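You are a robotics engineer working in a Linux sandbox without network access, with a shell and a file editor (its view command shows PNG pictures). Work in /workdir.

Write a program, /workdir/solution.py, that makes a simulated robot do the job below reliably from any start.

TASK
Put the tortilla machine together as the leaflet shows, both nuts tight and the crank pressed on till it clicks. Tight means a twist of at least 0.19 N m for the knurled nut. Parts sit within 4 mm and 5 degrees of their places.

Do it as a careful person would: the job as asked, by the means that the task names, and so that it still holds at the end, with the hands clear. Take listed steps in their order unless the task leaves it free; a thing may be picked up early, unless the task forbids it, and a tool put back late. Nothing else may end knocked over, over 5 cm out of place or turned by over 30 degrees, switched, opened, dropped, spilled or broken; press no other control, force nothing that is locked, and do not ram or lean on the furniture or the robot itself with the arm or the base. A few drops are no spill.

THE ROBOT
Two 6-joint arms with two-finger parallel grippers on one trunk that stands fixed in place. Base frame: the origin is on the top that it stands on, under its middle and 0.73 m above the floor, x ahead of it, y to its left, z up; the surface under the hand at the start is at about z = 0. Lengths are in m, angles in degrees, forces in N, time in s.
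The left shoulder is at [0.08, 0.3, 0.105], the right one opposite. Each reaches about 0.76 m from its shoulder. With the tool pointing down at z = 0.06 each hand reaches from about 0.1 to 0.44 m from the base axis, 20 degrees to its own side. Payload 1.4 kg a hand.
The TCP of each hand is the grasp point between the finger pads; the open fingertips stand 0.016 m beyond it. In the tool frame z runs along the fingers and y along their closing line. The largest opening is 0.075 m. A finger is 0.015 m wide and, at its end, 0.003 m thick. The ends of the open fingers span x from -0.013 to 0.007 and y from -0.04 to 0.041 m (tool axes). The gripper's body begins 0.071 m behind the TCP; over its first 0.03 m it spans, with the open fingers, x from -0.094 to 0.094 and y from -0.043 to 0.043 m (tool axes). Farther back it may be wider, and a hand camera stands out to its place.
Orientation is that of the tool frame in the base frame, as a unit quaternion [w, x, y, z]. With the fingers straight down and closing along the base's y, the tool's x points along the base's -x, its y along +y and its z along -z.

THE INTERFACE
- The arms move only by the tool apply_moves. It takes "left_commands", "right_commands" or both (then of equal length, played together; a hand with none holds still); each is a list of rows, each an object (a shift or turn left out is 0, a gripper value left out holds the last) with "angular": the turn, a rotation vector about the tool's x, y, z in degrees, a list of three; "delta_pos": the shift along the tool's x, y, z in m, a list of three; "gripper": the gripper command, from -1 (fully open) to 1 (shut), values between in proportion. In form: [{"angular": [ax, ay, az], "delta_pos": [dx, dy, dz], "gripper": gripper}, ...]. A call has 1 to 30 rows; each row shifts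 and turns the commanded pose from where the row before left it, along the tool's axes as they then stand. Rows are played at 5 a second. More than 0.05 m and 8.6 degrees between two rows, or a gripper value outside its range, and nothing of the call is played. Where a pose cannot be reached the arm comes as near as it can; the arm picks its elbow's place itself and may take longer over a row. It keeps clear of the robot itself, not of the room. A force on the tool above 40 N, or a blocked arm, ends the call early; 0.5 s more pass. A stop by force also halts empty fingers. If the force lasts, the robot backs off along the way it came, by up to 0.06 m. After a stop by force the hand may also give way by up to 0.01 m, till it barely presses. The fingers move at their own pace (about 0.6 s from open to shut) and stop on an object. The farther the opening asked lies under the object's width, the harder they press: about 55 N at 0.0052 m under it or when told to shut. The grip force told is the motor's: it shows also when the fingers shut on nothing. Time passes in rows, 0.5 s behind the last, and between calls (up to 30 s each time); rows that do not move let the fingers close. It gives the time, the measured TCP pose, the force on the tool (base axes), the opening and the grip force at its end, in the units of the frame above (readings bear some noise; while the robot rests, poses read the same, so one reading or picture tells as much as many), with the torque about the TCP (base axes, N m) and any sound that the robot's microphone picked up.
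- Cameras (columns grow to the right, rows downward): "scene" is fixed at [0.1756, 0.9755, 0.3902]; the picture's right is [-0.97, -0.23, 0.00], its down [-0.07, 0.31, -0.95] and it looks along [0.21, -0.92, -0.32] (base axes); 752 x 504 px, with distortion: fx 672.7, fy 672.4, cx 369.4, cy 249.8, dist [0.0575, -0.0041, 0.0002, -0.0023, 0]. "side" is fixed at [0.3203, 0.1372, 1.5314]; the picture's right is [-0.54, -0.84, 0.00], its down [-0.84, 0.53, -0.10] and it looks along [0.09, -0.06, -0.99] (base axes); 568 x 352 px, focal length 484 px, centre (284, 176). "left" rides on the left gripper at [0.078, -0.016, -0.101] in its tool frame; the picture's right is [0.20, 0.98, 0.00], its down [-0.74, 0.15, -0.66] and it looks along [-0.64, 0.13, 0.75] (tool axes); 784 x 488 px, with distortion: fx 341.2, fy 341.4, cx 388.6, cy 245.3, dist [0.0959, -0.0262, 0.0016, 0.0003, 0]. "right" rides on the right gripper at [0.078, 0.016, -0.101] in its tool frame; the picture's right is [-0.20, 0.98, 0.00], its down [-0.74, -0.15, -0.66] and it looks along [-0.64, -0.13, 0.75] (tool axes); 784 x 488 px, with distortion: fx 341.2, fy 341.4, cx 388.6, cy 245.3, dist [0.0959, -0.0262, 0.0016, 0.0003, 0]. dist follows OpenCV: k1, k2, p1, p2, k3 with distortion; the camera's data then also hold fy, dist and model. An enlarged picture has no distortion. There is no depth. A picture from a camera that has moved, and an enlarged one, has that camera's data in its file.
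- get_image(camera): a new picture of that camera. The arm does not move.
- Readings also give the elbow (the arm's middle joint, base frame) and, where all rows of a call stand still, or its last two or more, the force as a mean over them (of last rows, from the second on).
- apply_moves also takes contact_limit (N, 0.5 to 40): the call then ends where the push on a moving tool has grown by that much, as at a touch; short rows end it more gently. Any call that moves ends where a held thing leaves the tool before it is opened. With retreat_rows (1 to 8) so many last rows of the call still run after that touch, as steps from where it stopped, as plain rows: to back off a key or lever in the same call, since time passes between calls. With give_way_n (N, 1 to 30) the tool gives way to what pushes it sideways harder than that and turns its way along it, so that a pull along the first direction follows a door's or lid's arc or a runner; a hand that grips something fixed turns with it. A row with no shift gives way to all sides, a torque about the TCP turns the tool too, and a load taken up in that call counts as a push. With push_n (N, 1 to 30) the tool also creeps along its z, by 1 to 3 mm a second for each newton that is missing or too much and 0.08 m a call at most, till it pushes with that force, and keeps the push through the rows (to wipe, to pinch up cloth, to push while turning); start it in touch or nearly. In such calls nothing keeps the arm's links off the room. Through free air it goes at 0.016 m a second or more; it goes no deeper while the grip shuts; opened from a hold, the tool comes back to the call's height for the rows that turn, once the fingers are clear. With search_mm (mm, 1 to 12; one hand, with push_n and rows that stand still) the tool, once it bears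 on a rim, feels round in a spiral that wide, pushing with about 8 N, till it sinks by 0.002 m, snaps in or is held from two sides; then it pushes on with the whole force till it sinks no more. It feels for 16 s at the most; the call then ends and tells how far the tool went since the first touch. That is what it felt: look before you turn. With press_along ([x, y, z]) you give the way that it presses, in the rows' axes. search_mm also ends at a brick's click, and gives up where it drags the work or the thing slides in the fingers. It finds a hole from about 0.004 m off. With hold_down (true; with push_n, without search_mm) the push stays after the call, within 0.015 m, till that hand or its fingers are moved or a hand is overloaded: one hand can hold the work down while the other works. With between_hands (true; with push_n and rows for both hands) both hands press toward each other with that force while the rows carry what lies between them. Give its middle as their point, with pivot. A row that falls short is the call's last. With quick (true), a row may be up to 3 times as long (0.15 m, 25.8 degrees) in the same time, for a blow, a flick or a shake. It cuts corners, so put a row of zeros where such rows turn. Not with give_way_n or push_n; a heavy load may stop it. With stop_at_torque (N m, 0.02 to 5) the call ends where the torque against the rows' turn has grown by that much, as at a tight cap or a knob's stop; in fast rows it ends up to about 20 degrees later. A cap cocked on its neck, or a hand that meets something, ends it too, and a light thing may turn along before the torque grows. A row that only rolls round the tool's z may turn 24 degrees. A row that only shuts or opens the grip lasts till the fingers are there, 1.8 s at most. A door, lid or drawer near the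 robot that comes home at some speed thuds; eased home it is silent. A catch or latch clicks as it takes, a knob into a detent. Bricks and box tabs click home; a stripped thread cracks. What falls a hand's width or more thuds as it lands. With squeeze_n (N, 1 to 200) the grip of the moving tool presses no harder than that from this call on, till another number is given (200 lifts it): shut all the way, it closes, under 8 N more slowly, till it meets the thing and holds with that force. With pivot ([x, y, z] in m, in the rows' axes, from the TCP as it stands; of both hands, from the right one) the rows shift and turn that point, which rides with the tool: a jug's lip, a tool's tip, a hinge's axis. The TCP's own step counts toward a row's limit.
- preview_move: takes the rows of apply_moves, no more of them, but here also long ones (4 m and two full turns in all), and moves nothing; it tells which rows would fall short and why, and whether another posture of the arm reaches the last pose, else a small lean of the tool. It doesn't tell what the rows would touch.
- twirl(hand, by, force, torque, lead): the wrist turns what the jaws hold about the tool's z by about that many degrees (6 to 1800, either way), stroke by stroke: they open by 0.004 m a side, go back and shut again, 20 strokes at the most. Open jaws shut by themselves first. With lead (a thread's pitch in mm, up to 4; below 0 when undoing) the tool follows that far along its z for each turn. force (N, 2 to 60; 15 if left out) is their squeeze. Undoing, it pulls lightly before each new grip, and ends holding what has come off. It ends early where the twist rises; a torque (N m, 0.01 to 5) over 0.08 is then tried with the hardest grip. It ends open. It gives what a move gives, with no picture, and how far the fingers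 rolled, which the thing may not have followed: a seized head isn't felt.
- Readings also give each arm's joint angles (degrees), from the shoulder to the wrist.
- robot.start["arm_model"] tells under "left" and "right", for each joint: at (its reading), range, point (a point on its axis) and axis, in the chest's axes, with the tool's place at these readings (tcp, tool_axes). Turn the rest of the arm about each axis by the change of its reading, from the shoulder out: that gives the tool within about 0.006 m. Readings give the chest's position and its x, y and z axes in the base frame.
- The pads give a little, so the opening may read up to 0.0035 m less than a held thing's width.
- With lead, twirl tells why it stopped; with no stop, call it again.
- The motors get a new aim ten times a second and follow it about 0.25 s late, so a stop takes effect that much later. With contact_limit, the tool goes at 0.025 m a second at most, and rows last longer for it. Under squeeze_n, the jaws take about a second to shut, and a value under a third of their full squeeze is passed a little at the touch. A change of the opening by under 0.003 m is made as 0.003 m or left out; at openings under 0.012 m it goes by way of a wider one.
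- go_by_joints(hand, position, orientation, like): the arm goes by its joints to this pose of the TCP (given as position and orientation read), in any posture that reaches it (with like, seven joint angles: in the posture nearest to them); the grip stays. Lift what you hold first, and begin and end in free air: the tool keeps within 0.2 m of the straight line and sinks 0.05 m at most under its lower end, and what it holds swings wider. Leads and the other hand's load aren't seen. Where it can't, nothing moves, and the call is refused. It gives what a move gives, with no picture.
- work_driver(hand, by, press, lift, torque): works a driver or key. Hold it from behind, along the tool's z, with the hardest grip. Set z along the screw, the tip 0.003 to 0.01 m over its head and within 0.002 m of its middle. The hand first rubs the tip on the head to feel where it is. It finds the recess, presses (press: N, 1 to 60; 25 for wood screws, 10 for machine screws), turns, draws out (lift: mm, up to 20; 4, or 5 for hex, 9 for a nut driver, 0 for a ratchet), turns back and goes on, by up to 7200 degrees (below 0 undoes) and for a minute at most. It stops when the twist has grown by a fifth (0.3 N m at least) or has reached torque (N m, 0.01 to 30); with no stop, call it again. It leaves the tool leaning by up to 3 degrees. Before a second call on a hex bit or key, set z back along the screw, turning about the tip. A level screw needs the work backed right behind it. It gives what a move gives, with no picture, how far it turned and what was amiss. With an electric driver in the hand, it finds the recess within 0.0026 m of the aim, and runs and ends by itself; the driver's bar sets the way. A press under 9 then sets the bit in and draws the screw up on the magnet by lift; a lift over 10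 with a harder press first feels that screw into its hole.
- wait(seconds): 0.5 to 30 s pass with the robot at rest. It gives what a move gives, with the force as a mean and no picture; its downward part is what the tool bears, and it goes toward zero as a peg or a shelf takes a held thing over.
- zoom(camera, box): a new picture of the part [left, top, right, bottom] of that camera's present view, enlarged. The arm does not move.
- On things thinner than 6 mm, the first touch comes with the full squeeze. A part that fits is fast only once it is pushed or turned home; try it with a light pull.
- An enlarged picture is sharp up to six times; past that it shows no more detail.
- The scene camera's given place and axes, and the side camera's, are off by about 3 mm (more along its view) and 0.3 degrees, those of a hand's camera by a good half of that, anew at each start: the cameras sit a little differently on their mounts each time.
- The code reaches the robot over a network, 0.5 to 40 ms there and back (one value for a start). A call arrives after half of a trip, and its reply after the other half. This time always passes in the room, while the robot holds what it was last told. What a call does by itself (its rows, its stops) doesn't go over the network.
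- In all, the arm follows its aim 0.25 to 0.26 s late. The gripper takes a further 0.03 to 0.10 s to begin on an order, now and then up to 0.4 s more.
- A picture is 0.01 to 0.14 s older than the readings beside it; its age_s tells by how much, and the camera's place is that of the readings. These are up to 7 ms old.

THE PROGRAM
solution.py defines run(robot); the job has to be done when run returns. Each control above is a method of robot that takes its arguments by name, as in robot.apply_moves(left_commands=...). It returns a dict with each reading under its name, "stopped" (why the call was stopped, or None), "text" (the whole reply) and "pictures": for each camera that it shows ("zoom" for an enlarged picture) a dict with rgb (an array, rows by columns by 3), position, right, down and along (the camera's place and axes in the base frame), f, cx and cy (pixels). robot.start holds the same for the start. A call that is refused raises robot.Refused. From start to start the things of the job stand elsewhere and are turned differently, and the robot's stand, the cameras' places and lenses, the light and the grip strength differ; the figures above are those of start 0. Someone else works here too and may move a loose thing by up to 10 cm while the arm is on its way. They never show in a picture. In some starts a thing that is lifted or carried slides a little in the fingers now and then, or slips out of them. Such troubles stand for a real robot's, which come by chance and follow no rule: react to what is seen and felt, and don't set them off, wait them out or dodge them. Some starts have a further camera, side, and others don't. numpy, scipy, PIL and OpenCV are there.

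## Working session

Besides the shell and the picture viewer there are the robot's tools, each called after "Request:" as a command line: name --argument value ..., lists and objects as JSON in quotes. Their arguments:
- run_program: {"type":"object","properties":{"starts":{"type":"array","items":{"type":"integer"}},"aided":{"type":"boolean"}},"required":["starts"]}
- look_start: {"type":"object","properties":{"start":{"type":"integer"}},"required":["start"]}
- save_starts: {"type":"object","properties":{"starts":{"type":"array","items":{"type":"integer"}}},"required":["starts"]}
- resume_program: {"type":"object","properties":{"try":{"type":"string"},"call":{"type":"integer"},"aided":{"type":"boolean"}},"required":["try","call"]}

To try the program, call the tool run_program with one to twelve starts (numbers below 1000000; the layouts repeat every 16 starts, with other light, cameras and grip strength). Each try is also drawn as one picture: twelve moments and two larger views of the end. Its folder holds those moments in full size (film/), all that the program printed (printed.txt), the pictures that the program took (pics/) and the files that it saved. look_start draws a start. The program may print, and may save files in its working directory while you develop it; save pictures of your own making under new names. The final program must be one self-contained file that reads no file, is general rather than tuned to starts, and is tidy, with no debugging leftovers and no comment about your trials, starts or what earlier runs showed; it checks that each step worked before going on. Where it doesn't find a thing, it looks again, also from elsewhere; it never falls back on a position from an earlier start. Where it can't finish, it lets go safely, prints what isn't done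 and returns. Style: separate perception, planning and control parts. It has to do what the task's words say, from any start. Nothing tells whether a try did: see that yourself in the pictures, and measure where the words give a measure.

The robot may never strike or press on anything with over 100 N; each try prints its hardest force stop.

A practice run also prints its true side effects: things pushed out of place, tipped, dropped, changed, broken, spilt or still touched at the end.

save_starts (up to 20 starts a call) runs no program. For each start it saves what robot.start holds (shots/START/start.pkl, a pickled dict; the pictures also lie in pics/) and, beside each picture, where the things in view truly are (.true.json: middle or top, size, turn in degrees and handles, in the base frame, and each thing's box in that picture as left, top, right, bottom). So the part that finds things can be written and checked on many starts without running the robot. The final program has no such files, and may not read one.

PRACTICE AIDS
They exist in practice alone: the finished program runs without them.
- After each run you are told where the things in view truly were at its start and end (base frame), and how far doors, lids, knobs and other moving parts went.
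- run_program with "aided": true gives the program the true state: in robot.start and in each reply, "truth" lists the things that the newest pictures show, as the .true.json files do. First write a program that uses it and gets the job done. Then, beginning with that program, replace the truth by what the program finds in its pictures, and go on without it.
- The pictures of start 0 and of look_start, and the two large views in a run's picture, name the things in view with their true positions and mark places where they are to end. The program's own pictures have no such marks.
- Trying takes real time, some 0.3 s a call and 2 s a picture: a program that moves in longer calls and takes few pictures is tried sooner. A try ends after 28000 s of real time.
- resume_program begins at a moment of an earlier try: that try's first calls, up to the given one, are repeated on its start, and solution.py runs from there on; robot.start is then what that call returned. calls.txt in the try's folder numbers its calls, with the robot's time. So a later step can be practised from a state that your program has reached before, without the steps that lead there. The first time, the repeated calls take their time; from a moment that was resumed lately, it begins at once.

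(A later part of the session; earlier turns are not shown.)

```bash
cd /workdir; cat src/i_job.py | head -420
```

```text
# =============================================================================
# Control: handling single parts
# =============================================================================

class Lost(Trouble):
    """A part is not where it was believed to be."""

    def __init__(self, thing):
        super().__init__(f"the {thing.kind.name} is not where it was")
        self.thing = thing


class Worker:
    """Looks for parts, takes them and sets them into seats."""

    PARK = np.array([-30, -8, 92, 83, 90, 0.0])
    OUTLOOKS = np.array([[50, -19, 110, 85, 90, 0], [60, -8, 92, 83, 90, 0], [38, 6, 83, 84, 90, 0],
                         [20, -8, 92, 83, 90, 0], [5, 5, 84, 84, 90, 0], [-28, 6, 83, 84, 90, 0],
                         [-25, -19, 110, 85, 90, 0], [-25, -8, 92, 83, 90, 0]], float)
    ASIDE = np.array([9, 0, 0, 0, 8, 25.0])
    LEVEL = {"left": np.array([50, -30, 85, 68, 90, 0.0]), "right": np.array([12, -30, 85, 68, 90, 0.0])}
    MOVED, NUDGED, SLID = spread(7, 7, 2, 1, 1, 7), spread(2.5, 2.5, 0.1, 0.05, 0.05, 1), spread(5, 0.5, 5, 2, 8, 2)

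    def __init__(self, robot):
        self.world = World(robot.start)
        self.sight = Sight(self.world, robot.start)
        self.hands = Hands(robot, self.world)
        self.shunned, self.grasp, self.last_seen = set(), None, np.array([0.3, 0.0, 0.0])

    @property
    def frame(self):
        return self.world.all(FRAME)[0]

    # --- moving and looking ---

    def move(self, hand, q, opening=None):
        """Brings a hand to joint angles by a free way."""
        space, widest = Space(self.world, hand, self.world.load(hand)), max(opening or 0, self.world.tools[hand].opening)
        self.hands.travel(hand, space.path(self.hands.wish[hand], q, widest), opening)

    def go(self, hand, q, opening=None):
        """Parks the other hand, and moves this one."""
        if stride(self.hands.wish[other_hand(hand)], self.PARK) > 40 * MM:
            self.move(other_hand(hand), self.PARK)
        self.move(hand, q, opening)

    def look(self, hand, thing=None, slack=None):
        """Takes a picture; tells whether it shows the thing where it is believed to be, or within the slack."""
        view = self.sight.view(hand, self.hands.picture(hand))
        found = self.sight.track_all(hand, view, thing, slack)
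        return found is not None and found.taken

    def spot(self, hand, thing, slack):
        """Makes sure where a thing near a hand is, if need be from the other side."""
        other = other_hand(hand)
        if not self.look(hand, thing, slack):
            before = self.hands.wish[other]
            seen = self.post_lookout(other, thing) and self.look(other, thing, slack)
            self.move(other, before)
            if not seen:
                raise Lost(thing)

    def shot(self, hand, q):
        self.go(hand, q, 0.0)
        picture = self.hands.picture(hand)
        self.sight.calibrate(hand, picture)
        view = self.sight.view(hand, picture)
        self.sight.track_all(hand, view)
        return Shot(self.sight, hand, view)

    def survey(self):
        """Looks over the whole table and finds the frame and the parts."""
        for hand, tool in self.world.tools.items():
            self.hands.travel(hand, [np.r_[tool.q[0], -2, 88, 82, 90, 0], self.PARK], 0.0)
        shots = [[self.shot(hand, q) for q in (self.LEVEL[hand], *self.OUTLOOKS)] for hand in HANDS]
        self.sight.discover_missing([shot for series in shots for shot in series[1:]])
        if not self.world.all(FRAME):
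            self.sight.discover_missing([self.shot(hand, q + self.ASIDE) for hand in HANDS for q in self.OUTLOOKS])
        if not self.world.all(FRAME):
            raise Trouble("the frame is not to be seen")
        self.sight.discover_rack([series[0] for series in shots])
        if self.world.rack is None:
            self.sight.discover_rack([self.shot(hand, self.LEVEL[hand] - [18, 4, 0, 0, 0, 0]) for hand in HANDS])
        if self.sight.missing():
            self.search(self.frame.pose[:3, 3], [(16, 1.0)])

    def search(self, near, rounds=((3, 0.16), (4, 0.3), (9, 1.0))):
        """Looks for what is missing from new places; each round has so many pictures and reaches that far about a point."""
        views = [(hand, q + DICE.uniform(-1, 1, 6) * self.ASIDE) for hand in HANDS for q in self.OUTLOOKS]
        views, shots = iter(sorted(views, key=lambda view: blindness(self.world, *view, near * [1, 1, 0]))), []
        for count, reach in rounds:
            for hand, q in sorted(itertools.islice(views, count), key=lambda view: (view[0], view[1][0])):
                if Space(self.world, hand, alone=True).room(q, 0.0) > 10 * MM:
                    shots.append(self.shot(hand, q))
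            self.sight.discover_missing(shots, [np.clip([c - reach, c + reach], *ends) for c, ends in zip(near, TABLE)])
            if not self.sight.missing():
                return

    # --- taking ---

    def approach(self, thing, seat, grips=None):
        """Brings a hand near a thing and makes sure where it lies; returns the grasp."""
        for _ in range(4):
            grasp = choose_grasp(self.world, thing, seat, grips, self.shunned)
            if grasp is None:
                return None
            tool, planned = self.world.tools[grasp.hand], self.world.between(self.frame, thing)[0]
            self.go(grasp.hand, tool.joints_at(grasp.poses(tool, thing)[2]), grasp.opening)
            if not self.look(grasp.hand, thing, self.MOVED):
                raise Lost(thing)
            length, angle = gap(planned, self.world.between(self.frame, thing)[0])
            if length < 4 * MM and angle < 6:
                break
        self.hands.glide(grasp.hand, grasp.poses(tool, thing)[1])
        if not self.look(grasp.hand, thing, self.MOVED):
            raise Lost(thing)
        return grasp

    def take(self, thing, grasp):
        """Grips a thing from near by and lifts it."""
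        world, hands, hand = self.world, self.hands, grasp.hand
        tool = world.tools[hand]
        hands.settle(hand, grasp.poses(tool, thing)[1], MM, 1)
        hands.glide(hand, grasp.poses(tool, thing)[0], 4 * MM)
        hands.settle(hand, grasp.poses(tool, thing)[0], MM, 1)
        if self.sight.stand(thing.kind) is not None:
            world.attach(self.sight.stand(thing.kind), None)
        lifted = grasp.poses(tool, thing)[3]
        opening = hands.set_fingers(hand, 0.0)
        if not grasp.held_at(opening) or opening > grasp.grip.width + 2 * MM:
            self.let_go(hand, thing, grasp.grip)
            raise Lost(thing)
        off = to_twist(inverse(tool.pose) @ thing.pose @ grasp.grip.place) * [1, 0, 1, 0, 1, 0]
        world.reset(thing, from_twist(off) @ inverse(grasp.grip.place),
                    grasp.in_part_axes(spread(0.8, 0.3, 0.8, 1.2, 1.2, 1.2)), tool)
        world.loosen(tool, Tool.REST)
        hands.bear(hand, carry(thing.place, thing.kind.shape.centre), -thing.kind.weight * EZ)
        for other in world.things:
            if other.parent is None and other is not self.frame and gap(other.pose, tool.pose)[0] < 0.3:
                world.loosen(other, in_level_axes(other.pose, self.NUDGED))
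        hands.glide(hand, lifted, 5 * MM)
        self.check_hold(thing, grasp)

    def check_hold(self, thing, grasp):
        """Looks how the thing now sits in the fingers."""
        self.world.loosen(thing, grasp.in_part_axes(spread(0.3, 0.05, 0.3, 0.2, 0.4, 0.2)))
        if not grasp.held_at(self.world.tools[grasp.hand].opening):
            raise Lost(thing)
        self.spot(grasp.hand, thing, grasp.in_part_axes(self.SLID))

    # --- setting down ---

    def goal(self, thing, seat, grasp, height):
        """The tool's pose at which the thing held is that far from its seat."""
        return seat.pose(self.frame, grasp.variant, height) @ inverse(thing.place)

    def post_lookout(self, hand, thing):
        """Brings the idle hand to where its camera sees a thing from the other side; tells whether it could."""
        q = choose_lookout(self.world, hand, thing)
        if q is not None:
            self.move(hand, q, 0.0)
        return q is not None

    def line_up(self, thing, seat, grasp, watched):
        """Brings the thing held before its seat, looking and correcting until it is in line."""
        for _ in range(3):
            self.hands.settle(grasp.hand, self.goal(thing, seat, grasp, seat.stops[-1]), 0.8 * MM, 2)
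            self.check_hold(thing, grasp)
            if watched:
                self.world.loosen(self.world.tools[grasp.hand], Tool.REST / 2)
                self.look(other_hand(grasp.hand), thing)
            wanted = seat.pose(self.frame, grasp.variant, seat.stops[-1])
            aside = np.linalg.norm(np.cross((thing.pose - wanted)[:3, 3], self.frame.pose[:3, :3] @ seat.way_out))
            if mismatch(thing.kind, thing.pose, wanted) < seat.play and aside < seat.aim:
                break

    def lower(self, thing, seat, grasp, start, end):
        """Moves the thing held toward its seat; returns the height at which it came to rest."""
        tool, way = self.world.tools[grasp.hand], self.frame.pose[:3, :3] @ seat.way_out
        count = int(np.ceil((start - end) / (5 * MM)))
        for height in np.linspace(start, end, count + 1)[1:]:
            goal = self.goal(thing, seat, grasp, height)
            self.hands.glide(grasp.hand, goal, 2.5 * MM, pressing=True)
            lag = (tool.pose[:3, 3] - goal[:3, 3]) @ way
            if lag > 2.8 * MM:
                break
        return height + lag

    def wiggle(self, thing, seat, grasp, height):
        """Presses lightly and circles until the thing sinks; tells whether it did."""
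        tool, way = self.world.tools[grasp.hand], self.frame.pose[:3, :3] @ unit(seat.way_out)
        first_axis = unit(np.cross(way, [1, 0.3, 0.2]))
        pressed = self.goal(thing, seat, grasp, height - 4 * MM)
        for radius in np.array([1.5, 2.7, 4, 5.5]) * MM:
            turns = [turn(*angle * way)[:3, :3] for angle in range(0, 361, 36)]
            ring = [pose(radius * axes @ first_axis) @ pressed for axes in turns]
            self.hands.play(grasp.hand, tool.joints_at(np.array(ring + [pressed])), pressing=True)
            if (tool.pose[:3, 3] - pressed[:3, 3]) @ way < 2 * MM:
                return True
        return False

    def insert(self, thing, seat, grasp):
        """Brings the thing held into its seat."""
        tool = self.world.tools[grasp.hand]
        self.go(grasp.hand, tool.joints_at(self.goal(thing, seat, grasp, seat.stops[0])))
        self.check_hold(thing, grasp)
        watched = not self.sight.saw_machine and self.post_lookout(other_hand(grasp.hand), thing)
        for _ in range(4):
            self.line_up(thing, seat, grasp, watched)
            height = self.lower(thing, seat, grasp, seat.stops[-1], grasp.release - MM)
            for _ in range(3):
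                if height < grasp.release + seat.play or not self.wiggle(thing, seat, grasp, height):
                    break
                height = self.lower(thing, seat, grasp, height - 2 * MM, grasp.release - MM)
            self.hands.relax(grasp.hand)
            self.check_hold(thing, grasp)
            if mismatch(thing.kind, thing.pose, seat.pose(self.frame, grasp.variant, grasp.release)) < seat.play + 1.5 * MM:
                return
            self.hands.glide(grasp.hand, self.goal(thing, seat, grasp, seat.stops[-1]), 4 * MM)
            watched = watched or self.post_lookout(other_hand(grasp.hand), thing)
        raise Trouble(f"the {seat.name} does not go in")

    def press(self, thing, seat, grasp):
        """Presses the thing held into its seat, ever harder, until it clicks."""
        hands, hand, clicks = self.hands, grasp.hand, self.hands.clicks
        way = self.frame.pose[:3, :3] @ seat.way_out
        q = self.world.tools[hand].joints_at(self.goal(thing, seat, grasp, -2 * MM))

        def press_with(force):
            hands.bear(hand, thing.place[:3, 3], force * way - thing.kind.weight * EZ)
            hands.play(hand, [q] * 2, pressing=True, lead=False)

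        try:
            for hardest in range(2, 30, 2):
                press_with(hardest)
                if hands.clicks > clicks:
                    break
            for force in range(hardest - 6, 0, -6):
                press_with(force)
        finally:
            hands.bear(hand, carry(thing.place, thing.kind.shape.centre), -thing.kind.weight * EZ)
            hands.relax(hand)
            if hands.clicks == clicks:
                hands.glide(hand, self.goal(thing, seat, grasp, seat.stops[-1]), 4 * MM)
        if hands.clicks == clicks:
            raise Trouble(f"the {seat.name} does not click")

    def let_go(self, hand, thing, grip):
        """Opens the fingers as far as there is room, and draws the hand back."""
        tool, space = self.world.tools[hand], Space(self.world, hand, without=[thing])
        openings = [grip.width + spare * MM for spare in (11, 8, 6)]
        opening = next((wide for wide in openings if space.room(tool.q, wide) > 1.5 * MM), grip.width + 4 * MM)
        self.hands.bear(hand)
        self.hands.play(hand, [self.hands.wish[hand]] * 4, opening, pressing=True)
        self.world.loosen(tool, Tool.REST)
        self.withdraw(hand)

    def withdraw(self, hand):
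        tool = self.world.tools[hand]
        back = np.array([tool.pose @ shift(z=-step * MM) for step in (6, 12, 18, 25, 32)])
        self.hands.play(hand, tool.joints_at(leaned(tool, back, tool.pose[:3, 3], 12)))

    def bring(self, thing, seat):
        """Takes a thing and leaves it in a seat; tells whether there was a way to do so."""
        grasp = self.approach(thing, seat)
        if grasp is not None:
            self.grasp = grasp
            self.take(thing, grasp)
            self.leave(thing, seat, grasp)
        return grasp is not None

    def leave(self, thing, seat, grasp):
        """Leaves the thing held in a seat, where it drops the last bit or, on a shaft, swings down."""
        self.insert(thing, seat, grasp)
        if seat.snaps:
            self.press(thing, seat, grasp)
        self.world.attach(thing, self.frame)
        self.world.loosen(thing, spread(1, 1, 1 + grasp.release / MM, 1.5, 1.5, 1.5))
        self.let_go(grasp.hand, thing, grasp.grip)
        if seat.snaps:
            thing.place = pose(thing.place[:3, 3]) @ turn(y=90)
            self.look(grasp.hand, thing, spread(1, 2, 1, 1, 15, 1))
        else:
            thing.place = shift(z=-grasp.release * seat.way_out[2]) @ thing.place
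            self.spot(grasp.hand, thing, spread(2, 2, 3, 3, 3, 3))


class Strokes:
    """Turns a nut on its stud, down (sense 1) or up (-1), along the widest arc that a hand has room for."""

    PITCH, TIGHT = 1.0 * MM, 0.27

    def __init__(self, hands, nut, sense):
        self.hand, self.grip, arc = choose_stroke(hands.world, nut)
        if len(arc) < 6:
            raise Trouble("there is no room to turn the nut")
        self.hands, self.nut, self.sense, self.arc = hands, nut, sense, arc[::2 * sense]
        self.tool, self.opening = hands.world.tools[self.hand], self.grip.width + 7 * MM

    def poses(self, angles, rise=0.0):
        middle = upright(self.nut.pose, self.nut.pose[2, 3] + rise)
        return np.array([middle @ turn(z=angle) @ self.grip.place for angle in angles])

    def above(self):
        """Joint angles from which the hand goes down onto the nut."""
        start = self.poses(self.arc[:1])
        return self.tool.joints_at(leaned(self.tool, start @ shift(z=-22 * MM), start[0, :3, 3], 12)[0])

    def play(self, opening, poses, **options):
        rows = self.hands.rows(self.hand, self.tool.joints_at(poses), quick=True)
        return self.hands.send(self.hand, [self.hands.finger_row(opening), *rows, {}], quick=True, **options)

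    def turn(self):
        """Grips the nut and turns it; tells whether it held out against the twist for tight."""
        return self.play(0.0, self.poses(self.arc[1:]), **({"stop_at_torque": self.TIGHT} if self.sense > 0 else {}))

    def swing_back(self, lowest):
        """Lets go of the nut and goes back over it to the start of the arc."""
        reached = np.argmin([gap(self.tool.pose, there)[1] for there in self.poses(self.arc)])
        done = self.arc[reached::-1]
        self.nut.place[2, 3] = max(self.nut.place[2, 3] - self.sense * self.PITCH * np.ptp(done) / 360, lowest)
        self.play(self.opening, np.vstack([self.poses(done[:1], 4 * MM), self.poses(done[::2], 7 * MM),
                                           *(self.poses(done[-1:], rise * MM) for rise in (7, 3.5, 1))]))
        self.hands.resume_from_reading(self.hand, 0.4)


def askew(seat):
    """How far the holes for the hopper's pins in a bar lie to the side of where they belong."""
    holes = np.array([[-40, 0, 26.7], [40, 0, 26.7]]) * MM
    return np.abs(carry(seat.lie(), holes) - carry(seat.home, holes))[:, 1].max()


def mismatch(kind, place, wanted):
    """How far the farthest corner of a part is from where it is wanted."""
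    corners = kind.shape.corners
    return np.linalg.norm(carry(nearest_twin(kind, place, wanted), corners) - carry(wanted, corners), axis=1).max()


# =============================================================================
# Control: the leaflet's steps
# =============================================================================

class Job(Worker):
    """Puts the machine together step by step, and tries a step again when it goes wrong."""

    ASKEW, STRAIGHT = spread(0.5, 1, 0.1, 0.2, 0.05, 2), 1.4 * MM

    def __init__(self, robot):
        super().__init__(robot)
        self.seats = leaflet()

    def spare_part(self, seat):
        """The part, not yet built in, that is easiest to bring to a seat."""
        used = [other.part for other in self.seats]
        if all(thing in used for thing in self.world.all(seat.kind)):
            self.search(self.last_seen)
        things = [thing for thing in self.world.all(seat.kind) if thing not in used]
        if not things:
            raise Trouble(f"no {seat.name} is to be seen")
        things = [thing for thing in things if gap(self.frame.pose @ seat.place, thing.pose)[0] < 30 * MM] or things
        grasps = [choose_grasp(self.world, thing, seat) for thing in things]
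        return min(((np.inf if grasp is None else grasp.cost, thing) for grasp, thing in zip(grasps, things)), key=first)

    def sits(self, thing, seat):
        """Whether a part has got into its seat, or on from there toward its home."""
        place = inverse(seat.offset()) @ self.world.between(self.frame, thing)[0]
        if thing.kind is CRANK:
            place = nearest_twin(WHITE, place, seat.place)
        start = pose(seat.way_out * seat.early[1] * (seat.way_out[2] < 1)) @ seat.place
        return min(mismatch(thing.kind, place, blend(start, seat.home, share)) for share in np.linspace(0, 1, 30)) < 4.5 * MM

    def fit(self, seat):
        cost, thing = self.spare_part(seat)
        if not self.sits(thing, seat):
            if cost > 9 and seat.kind is not GUARD:
                self.bring(thing, lay_by(self.world, thing))
            if not self.bring(thing, seat):
                raise Trouble(f"the {seat.name} cannot be gripped where it lies")
        if not self.sits(thing, seat):
            raise Trouble(f"the {seat.name} does not sit right")
        seat.part = thing

    def straighten(self, seat):
        """Sets a bar straight on its wall by gripping it where it should lie."""
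        bar, hands = seat.part, self.hands
        level = seat.lie() @ inverse(seat.home)
        there = seat.only(seat.home, shift(level[0, 3]) @ seat.home @ inverse(seat.lie()) @ bar.place, EZ)
        grasp = self.approach(bar, there)
        if grasp is None:
            return
        goal = there.pose(self.frame, grasp.variant) @ grasp.grip.place
        hands.glide(grasp.hand, goal, 4 * MM)
        hands.settle(grasp.hand, goal)
        self.look(grasp.hand, bar)
        hands.settle(grasp.hand, there.pose(self.frame, grasp.variant) @ grasp.grip.place)
        hands.set_fingers(grasp.hand, 0.0)
        self.let_go(grasp.hand, bar, grasp.grip)
        bar.place = there.place @ grasp.variant
        self.world.loosen(bar, self.ASKEW)
        self.look(grasp.hand, bar, 4 * self.ASKEW)

    def screw_down(self, seat, bar_seat, picky):
        """Runs a nut down its stud until it is tight; if picky, it gives up just before when the bar lies askew."""
        nut, strokes, resisted = seat.part, Strokes(self.hands, seat.part, 1), 0
        self.go(strokes.hand, strokes.above(), strokes.opening)
        for count in range(30):
            low = (nut.place - seat.home)[2, 3] < 2.2 * MM
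            if count % 3 == 0 or low:
                self.world.loosen(bar_seat.part, self.ASKEW / 4)
                self.spot(strokes.hand, nut, spread(1, 1, 2, 2, 2, 0.1))
                self.world.loosen(nut, spread(0.05, 0.05, 0.6, 0.1, 0.1, 0.01))
            if picky and low and not resisted and askew(bar_seat) > self.STRAIGHT:
                self.withdraw(strokes.hand)
                return False
            if count == 0:
                self.hands.glide(strokes.hand, strokes.poses(strokes.arc[:1], MM)[0], 5 * MM)
            resisted = resisted + 1 if strokes.turn() and low else 0
            if resisted == 2:
```

```bash
cd /workdir; sed -n 420,570p src/i_job.py; cat src/h_control.py; sed -n 168,230p src/b_models.py
```

```text
            if resisted == 2:
                self.let_go(strokes.hand, nut, strokes.grip)
                self.world.loosen(bar_seat.part, self.ASKEW / 4)
                self.look(strokes.hand, bar_seat.part, 6 * self.ASKEW)
                return True
            strokes.swing_back(seat.home[2, 3])
        raise Trouble("the nut does not get tight")

    def slacken(self, seat):
        """Undoes a nut by about a turn."""
        strokes = Strokes(self.hands, seat.part, -1)
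        self.go(strokes.hand, strokes.above(), strokes.opening)
        self.spot(strokes.hand, seat.part, spread(1, 1, 2, 2, 2, 0.1))
        self.hands.glide(strokes.hand, strokes.poses(strokes.arc[:1], MM)[0], 5 * MM)
        for _ in range(2):
            strokes.turn()
            strokes.swing_back(seat.home[2, 3])
        self.withdraw(strokes.hand)

    def tighten(self, seat):
        """Tightens a nut on a bar that lies straight."""
        bar_seat = min((other for other in self.seats if other.kind is BAR), key=lambda other: gap(other.home, seat.home)[0])
        for corrections_left in (3, 2, 1, 0):
            if self.screw_down(seat, bar_seat, picky=corrections_left > 1):
                if askew(bar_seat) < 1.4 * self.STRAIGHT or not corrections_left:
                    return
                self.slacken(seat)
            self.straighten(bar_seat)

    def push(self, seat, point, direction):
        """Pushes a part against the stop at its home, with the shut fingers on a point (mm) of it."""
        thing, hands = seat.part, self.hands
        home = seat.only(seat.home, pose(seat.home[:3, 3], thing.place[:3, :3]), -direction)
        grasp = self.approach(thing, home, pokes(thing.kind, point, direction))
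        if grasp is None:
            raise Trouble(f"there is no room to push the {seat.name}")
        hand, tool, way = grasp.hand, self.world.tools[grasp.hand], self.frame.pose[:3, :3] @ direction
        start = thing.pose @ grasp.grip.place
        length = (home.pose(self.frame, grasp.variant) - thing.pose)[:3, 3] @ way
        hands.settle(hand, pose(-4 * MM * way) @ start, MM, 1)
        for depth in np.linspace(0, length + 3 * MM, 2 + int(abs(length) / (5 * MM))):
            hands.glide(hand, pose(depth * way) @ start, 2.5 * MM, pressing=True)
            if depth - (tool.pose - start)[:3, 3] @ way > 4 * MM:
                break
        hands.relax(hand)
        thing.place = pose(direction * ((tool.pose - start)[:3, 3] @ way)) @ thing.place
        self.world.loosen(thing, spread(2, 2, 1, 1, 1, 1))
        hands.glide(hand, pose(-5 * MM * way) @ tool.pose, 4 * MM)
        self.withdraw(hand)
        self.spot(hand, thing, spread(5, 5, 2, 3, 3, 3))
        if (seat.home - thing.place)[:3, 3] @ direction > 2 * MM:
            raise Trouble(f"the {seat.name} is not yet at its stop")

    def step(self, seat):
        if seat.part is None:
            self.fit(seat)
        if seat.kind is NUT:
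            self.tighten(seat)
        elif seat.kind is SLIDE:
            self.push(seat, (-61.8, 0, 17), EX)

    def lose(self, thing):
        self.last_seen = thing.pose[:3, 3]
        self.world.forget(thing)
        for seat in self.seats:
            if seat.part is thing:
                seat.part, seat.done = None, False

    def free_hand(self, seat=None):
        """Gets rid of the part in the hand: at its seat once more, the next time at a lay-by, at last by feel alone."""
        grasp = self.grasp
        thing = grasp and self.world.load(grasp.hand)
        if thing is None:
            return
        if grasp.held_at(self.hands.set_fingers(grasp.hand, 0.0)):
            grasp.failures += 1
            place, put = self.way_to_leave(thing, seat if grasp.failures == 1 else None)
            if grasp.failures <= 2:
                self.leave(thing, place, put)
                return
            self.go(grasp.hand, self.world.tools[grasp.hand].joints_at(self.goal(thing, place, put, place.stops[0])))
            self.lower(thing, place, put, place.stops[0], 0.0)
            self.let_go(grasp.hand, thing, grasp.grip)
        self.hands.bear(grasp.hand)
        self.lose(thing)

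    def way_to_leave(self, thing, seat):
        """The seat, or else a lay-by, that the part held can be brought to, and how."""
        put = seat and choose_put(self.world, thing, seat, self.grasp)
        if put is not None:
            return seat, put
        self.shunned.add((self.grasp.hand, self.grasp.grip))
        for stand in (self.sight.stand(thing.kind) if self.grasp.failures <= 2 else None, None):
            place = lay_by(self.world, thing, stand)
            put = choose_put(self.world, thing, place, self.grasp)
            if put is not None:
                return place, put
        raise Trouble(f"there is no place to set the {thing.kind.name} down")

    def complete(self, seat):
        """Carries out one step; tells whether it got done."""
        for _ in range(6):
            try:
                self.free_hand(seat)
                self.step(seat)
                seat.done = True
                break
            except (Trouble, np.linalg.LinAlgError) as trouble:
                print(f"{seat.name}: {trouble}")
                if isinstance(trouble, Lost) and not isinstance(trouble.thing.parent, Tool):
                    self.lose(trouble.thing)
        return seat.done

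    def inspect(self):
        """Looks at the machine from both sides and notes the parts that have left their seats."""
        middle = carry(self.frame.pose, 0.1 * EZ)
        for hand in HANDS:
            for seat in self.seats:
                self.world.loosen(seat.part, spread(1, 1, 1, 0.5, 0.5, 0.5))
            self.shot(hand, min(self.OUTLOOKS, key=lambda q: blindness(self.world, hand, q, middle)))
        for seat in self.seats:
            seat.done = self.sits(seat.part, seat)

    def finish(self):
        """Sets down what a hand still holds and takes both hands clear."""
        for action in [self.free_hand] * 3 + [functools.partial(self.move, hand, self.PARK) for hand in HANDS]:
            try:
                action()
            except Trouble as trouble:
                print(trouble)

    def carry_out(self):
        """Does the whole job; returns the names of the parts that are not in place."""
        try:
            self.survey()
            if all(self.complete(seat) for seat in self.seats):
                self.inspect()
        except Trouble as trouble:
            print(trouble)
        self.finish()
        return [seat.name for seat in self.seats if not seat.done]


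def run(robot):
    undone = Job(robot).carry_out()
    print("Not done: " + ", ".join(undone) if undone else "The tortilla machine is put together.")


# =============================================================================
# Control: moving the hands and taking pictures
# =============================================================================

class Trouble(Exception):
    """A step went wrong; it may be tried again."""


class Hands:
    """Sends rows to the robot and keeps the world up to date with its readings."""

    FRICTION = np.array([0.25, 0.28, 0.18, 0.22, 0.28, 0.28])
    DITHER, FULL_OPENING = 0.5, 0.075

    def __init__(self, robot, world):
        self.robot, self.world, self.reply, self.clicks = robot, world, robot.start, 0
        self.aim = {hand: read_pose(robot.start, hand) for hand in HANDS}
        self.wish = {hand: world.tools[hand].q for hand in HANDS}
        self.lead = {hand: np.zeros(6) for hand in HANDS}
        self.burden = {hand: (np.zeros(3), np.zeros(3)) for hand in HANDS}

    def call(self, control, **arguments):
        try:
            self.reply = getattr(self.robot, control)(**arguments)
        except self.robot.Refused as refusal:
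            raise Trouble(f"the robot refused a move ({refusal})") from refusal
        self.world.follow_reply(self.reply)
        self.clicks += any(sound in str(self.reply.get("heard")) for sound in ("snap", "click"))
        return self.reply

    def bear(self, hand, point=np.zeros(3), force=np.zeros(3)):
        """From the next rows on, the soft joints brace themselves against a force on a point of the tool."""
        self.burden[hand] = point, force

    def command(self, hand):
        """The pose to be commanded so that the arm comes to the joint angles wished."""
        q = self.wish[hand]
        return forward(hand, q + self.lead[hand] - yielding(hand, q, *self.burden[hand]))

    def resume_from_reading(self, hand, share):
        """Shifts the belief about the commanded pose toward where the arm has come to rest."""
        self.wish[hand] = self.world.tools[hand].q
        self.aim[hand] = blend(self.aim[hand], self.command(hand), share)

    def rows(self, hand, joints, lead=True, quick=False):
        """Rows through those joint angles, each joint led by as much as its friction holds it back."""
        if slack(np.array(joints)).min() < -2:
            raise Trouble("a pose is out of reach")
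        rows = []
        for q in joints:
            self.lead[hand] = lead * np.clip(self.lead[hand] + 2 * (q - self.wish[hand]), -self.FRICTION, self.FRICTION)
            self.wish[hand] = q
            start, goal = self.aim[hand], self.command(hand)
            length, angle = gap(start, goal)
            for share in np.linspace(0, 1, 2 + int(max(length / 0.045, angle / (24 if quick else 8))))[1:]:
                step = to_twist(inverse(self.aim[hand]) @ blend(start, goal, share))
                self.aim[hand] = self.aim[hand] @ from_twist(step)
                rows.append({"delta_pos": step[:3].tolist(), "angular": np.degrees(step[3:]).tolist()})
        return rows

    def finger_row(self, opening):
        return {"gripper": float(np.clip(1 - 2 * opening / self.FULL_OPENING, -1, 1))}

    def send(self, hand, rows, **options):
        """Plays rows; tells whether the torque stop that was asked for ended them."""
        for first in range(0, len(rows), 30):
            stopped = self.call("apply_moves", **{hand + "_commands": rows[first:first + 30]}, **options)["stopped"]
            if stopped:
                self.lead[hand], self.wish[hand] = np.zeros(6), self.world.tools[hand].q
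                self.aim[hand] = forward(hand, self.wish[hand])
                if "stop_at_torque" in options and "torque" in str(stopped):
                    return True
                raise Trouble(f"the {hand} hand was stopped ({stopped})")
        return False

    def play(self, hand, joints, opening=None, pressing=False, lead=True):
        """Moves through joint angles; unless it presses on something, an error that is left is made up for later."""
        rows = self.rows(hand, joints, lead)
        if opening is not None:
            rows[0].update(self.finger_row(opening))
        self.send(hand, rows)
        if not pressing:
            astray = gap(forward(hand, self.wish[hand]), forward(hand, self.world.tools[hand].q))[0]
            self.resume_from_reading(hand, 0.4 if astray < 2 * MM else 0.9)

    def travel(self, hand, path, opening=None, pace=34 * MM):
        """Follows a path of joint angles, starting and ending gently."""
        joints = []
        for a, b in zip([self.wish[hand], *path], path):
            count = int(stride(a, b) / pace) + 3
            shares = np.cumsum(np.minimum(np.minimum(np.arange(count) + 1, count - np.arange(count)), 3))
            joints += [a + share / shares[-1] * (b - a) for share in shares]
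        self.play(hand, joints, opening)

    def glide(self, hand, goal, pace=8 * MM, **options):
        """Moves the tool along a straight line to a true pose."""
        tool = self.world.tools[hand]
        start = tool.pose_at(self.wish[hand])
        length, angle = gap(start, goal)
        shares = np.linspace(0, 1, 2 + int(max(length, angle * 2 * MM) / pace))[1:]
        self.play(hand, tool.joints_at(np.array([blend(start, goal, share) for share in shares])), **options)

    def settle(self, hand, goal, within=0.5 * MM, tries=3):
        """Brings the tool to a true pose exactly; a fading dither frees the joints of their friction."""
        tool = self.world.tools[hand]
        if gap(tool.pose, goal)[0] > 5 * MM:
            self.glide(hand, goal)
        for _ in range(tries):
            length, angle = gap(tool.pose, goal)
            if length < within and angle < 0.4:
                break
            dither = self.DITHER * np.linspace(1, 0, 7) * (-1) ** np.arange(7)
            self.play(hand, tool.joints_at(goal) + dither[:, None] * [1, 1, -1, 1, 1, 1], lead=False)

    def relax(self, hand):
        """Takes back the part of the command that only presses."""
        self.play(hand, [self.world.tools[hand].q] * 2, lead=False)

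    def set_fingers(self, hand, opening):
        """Opens or shuts the fingers and returns the opening that they come to."""
        self.send(hand, [self.finger_row(opening), {}])
        return self.reply[hand + "_opening"]

    def picture(self, hand):
        picture = self.robot.get_image(camera=hand)["pictures"][hand]
        self.world.follow_picture(hand, picture)
        return picture
STORED = {kind: Kind(kind.name, Shape(kind.shape.solids + stand.shape.solids)) for kind, stand in STANDS.items()}
```

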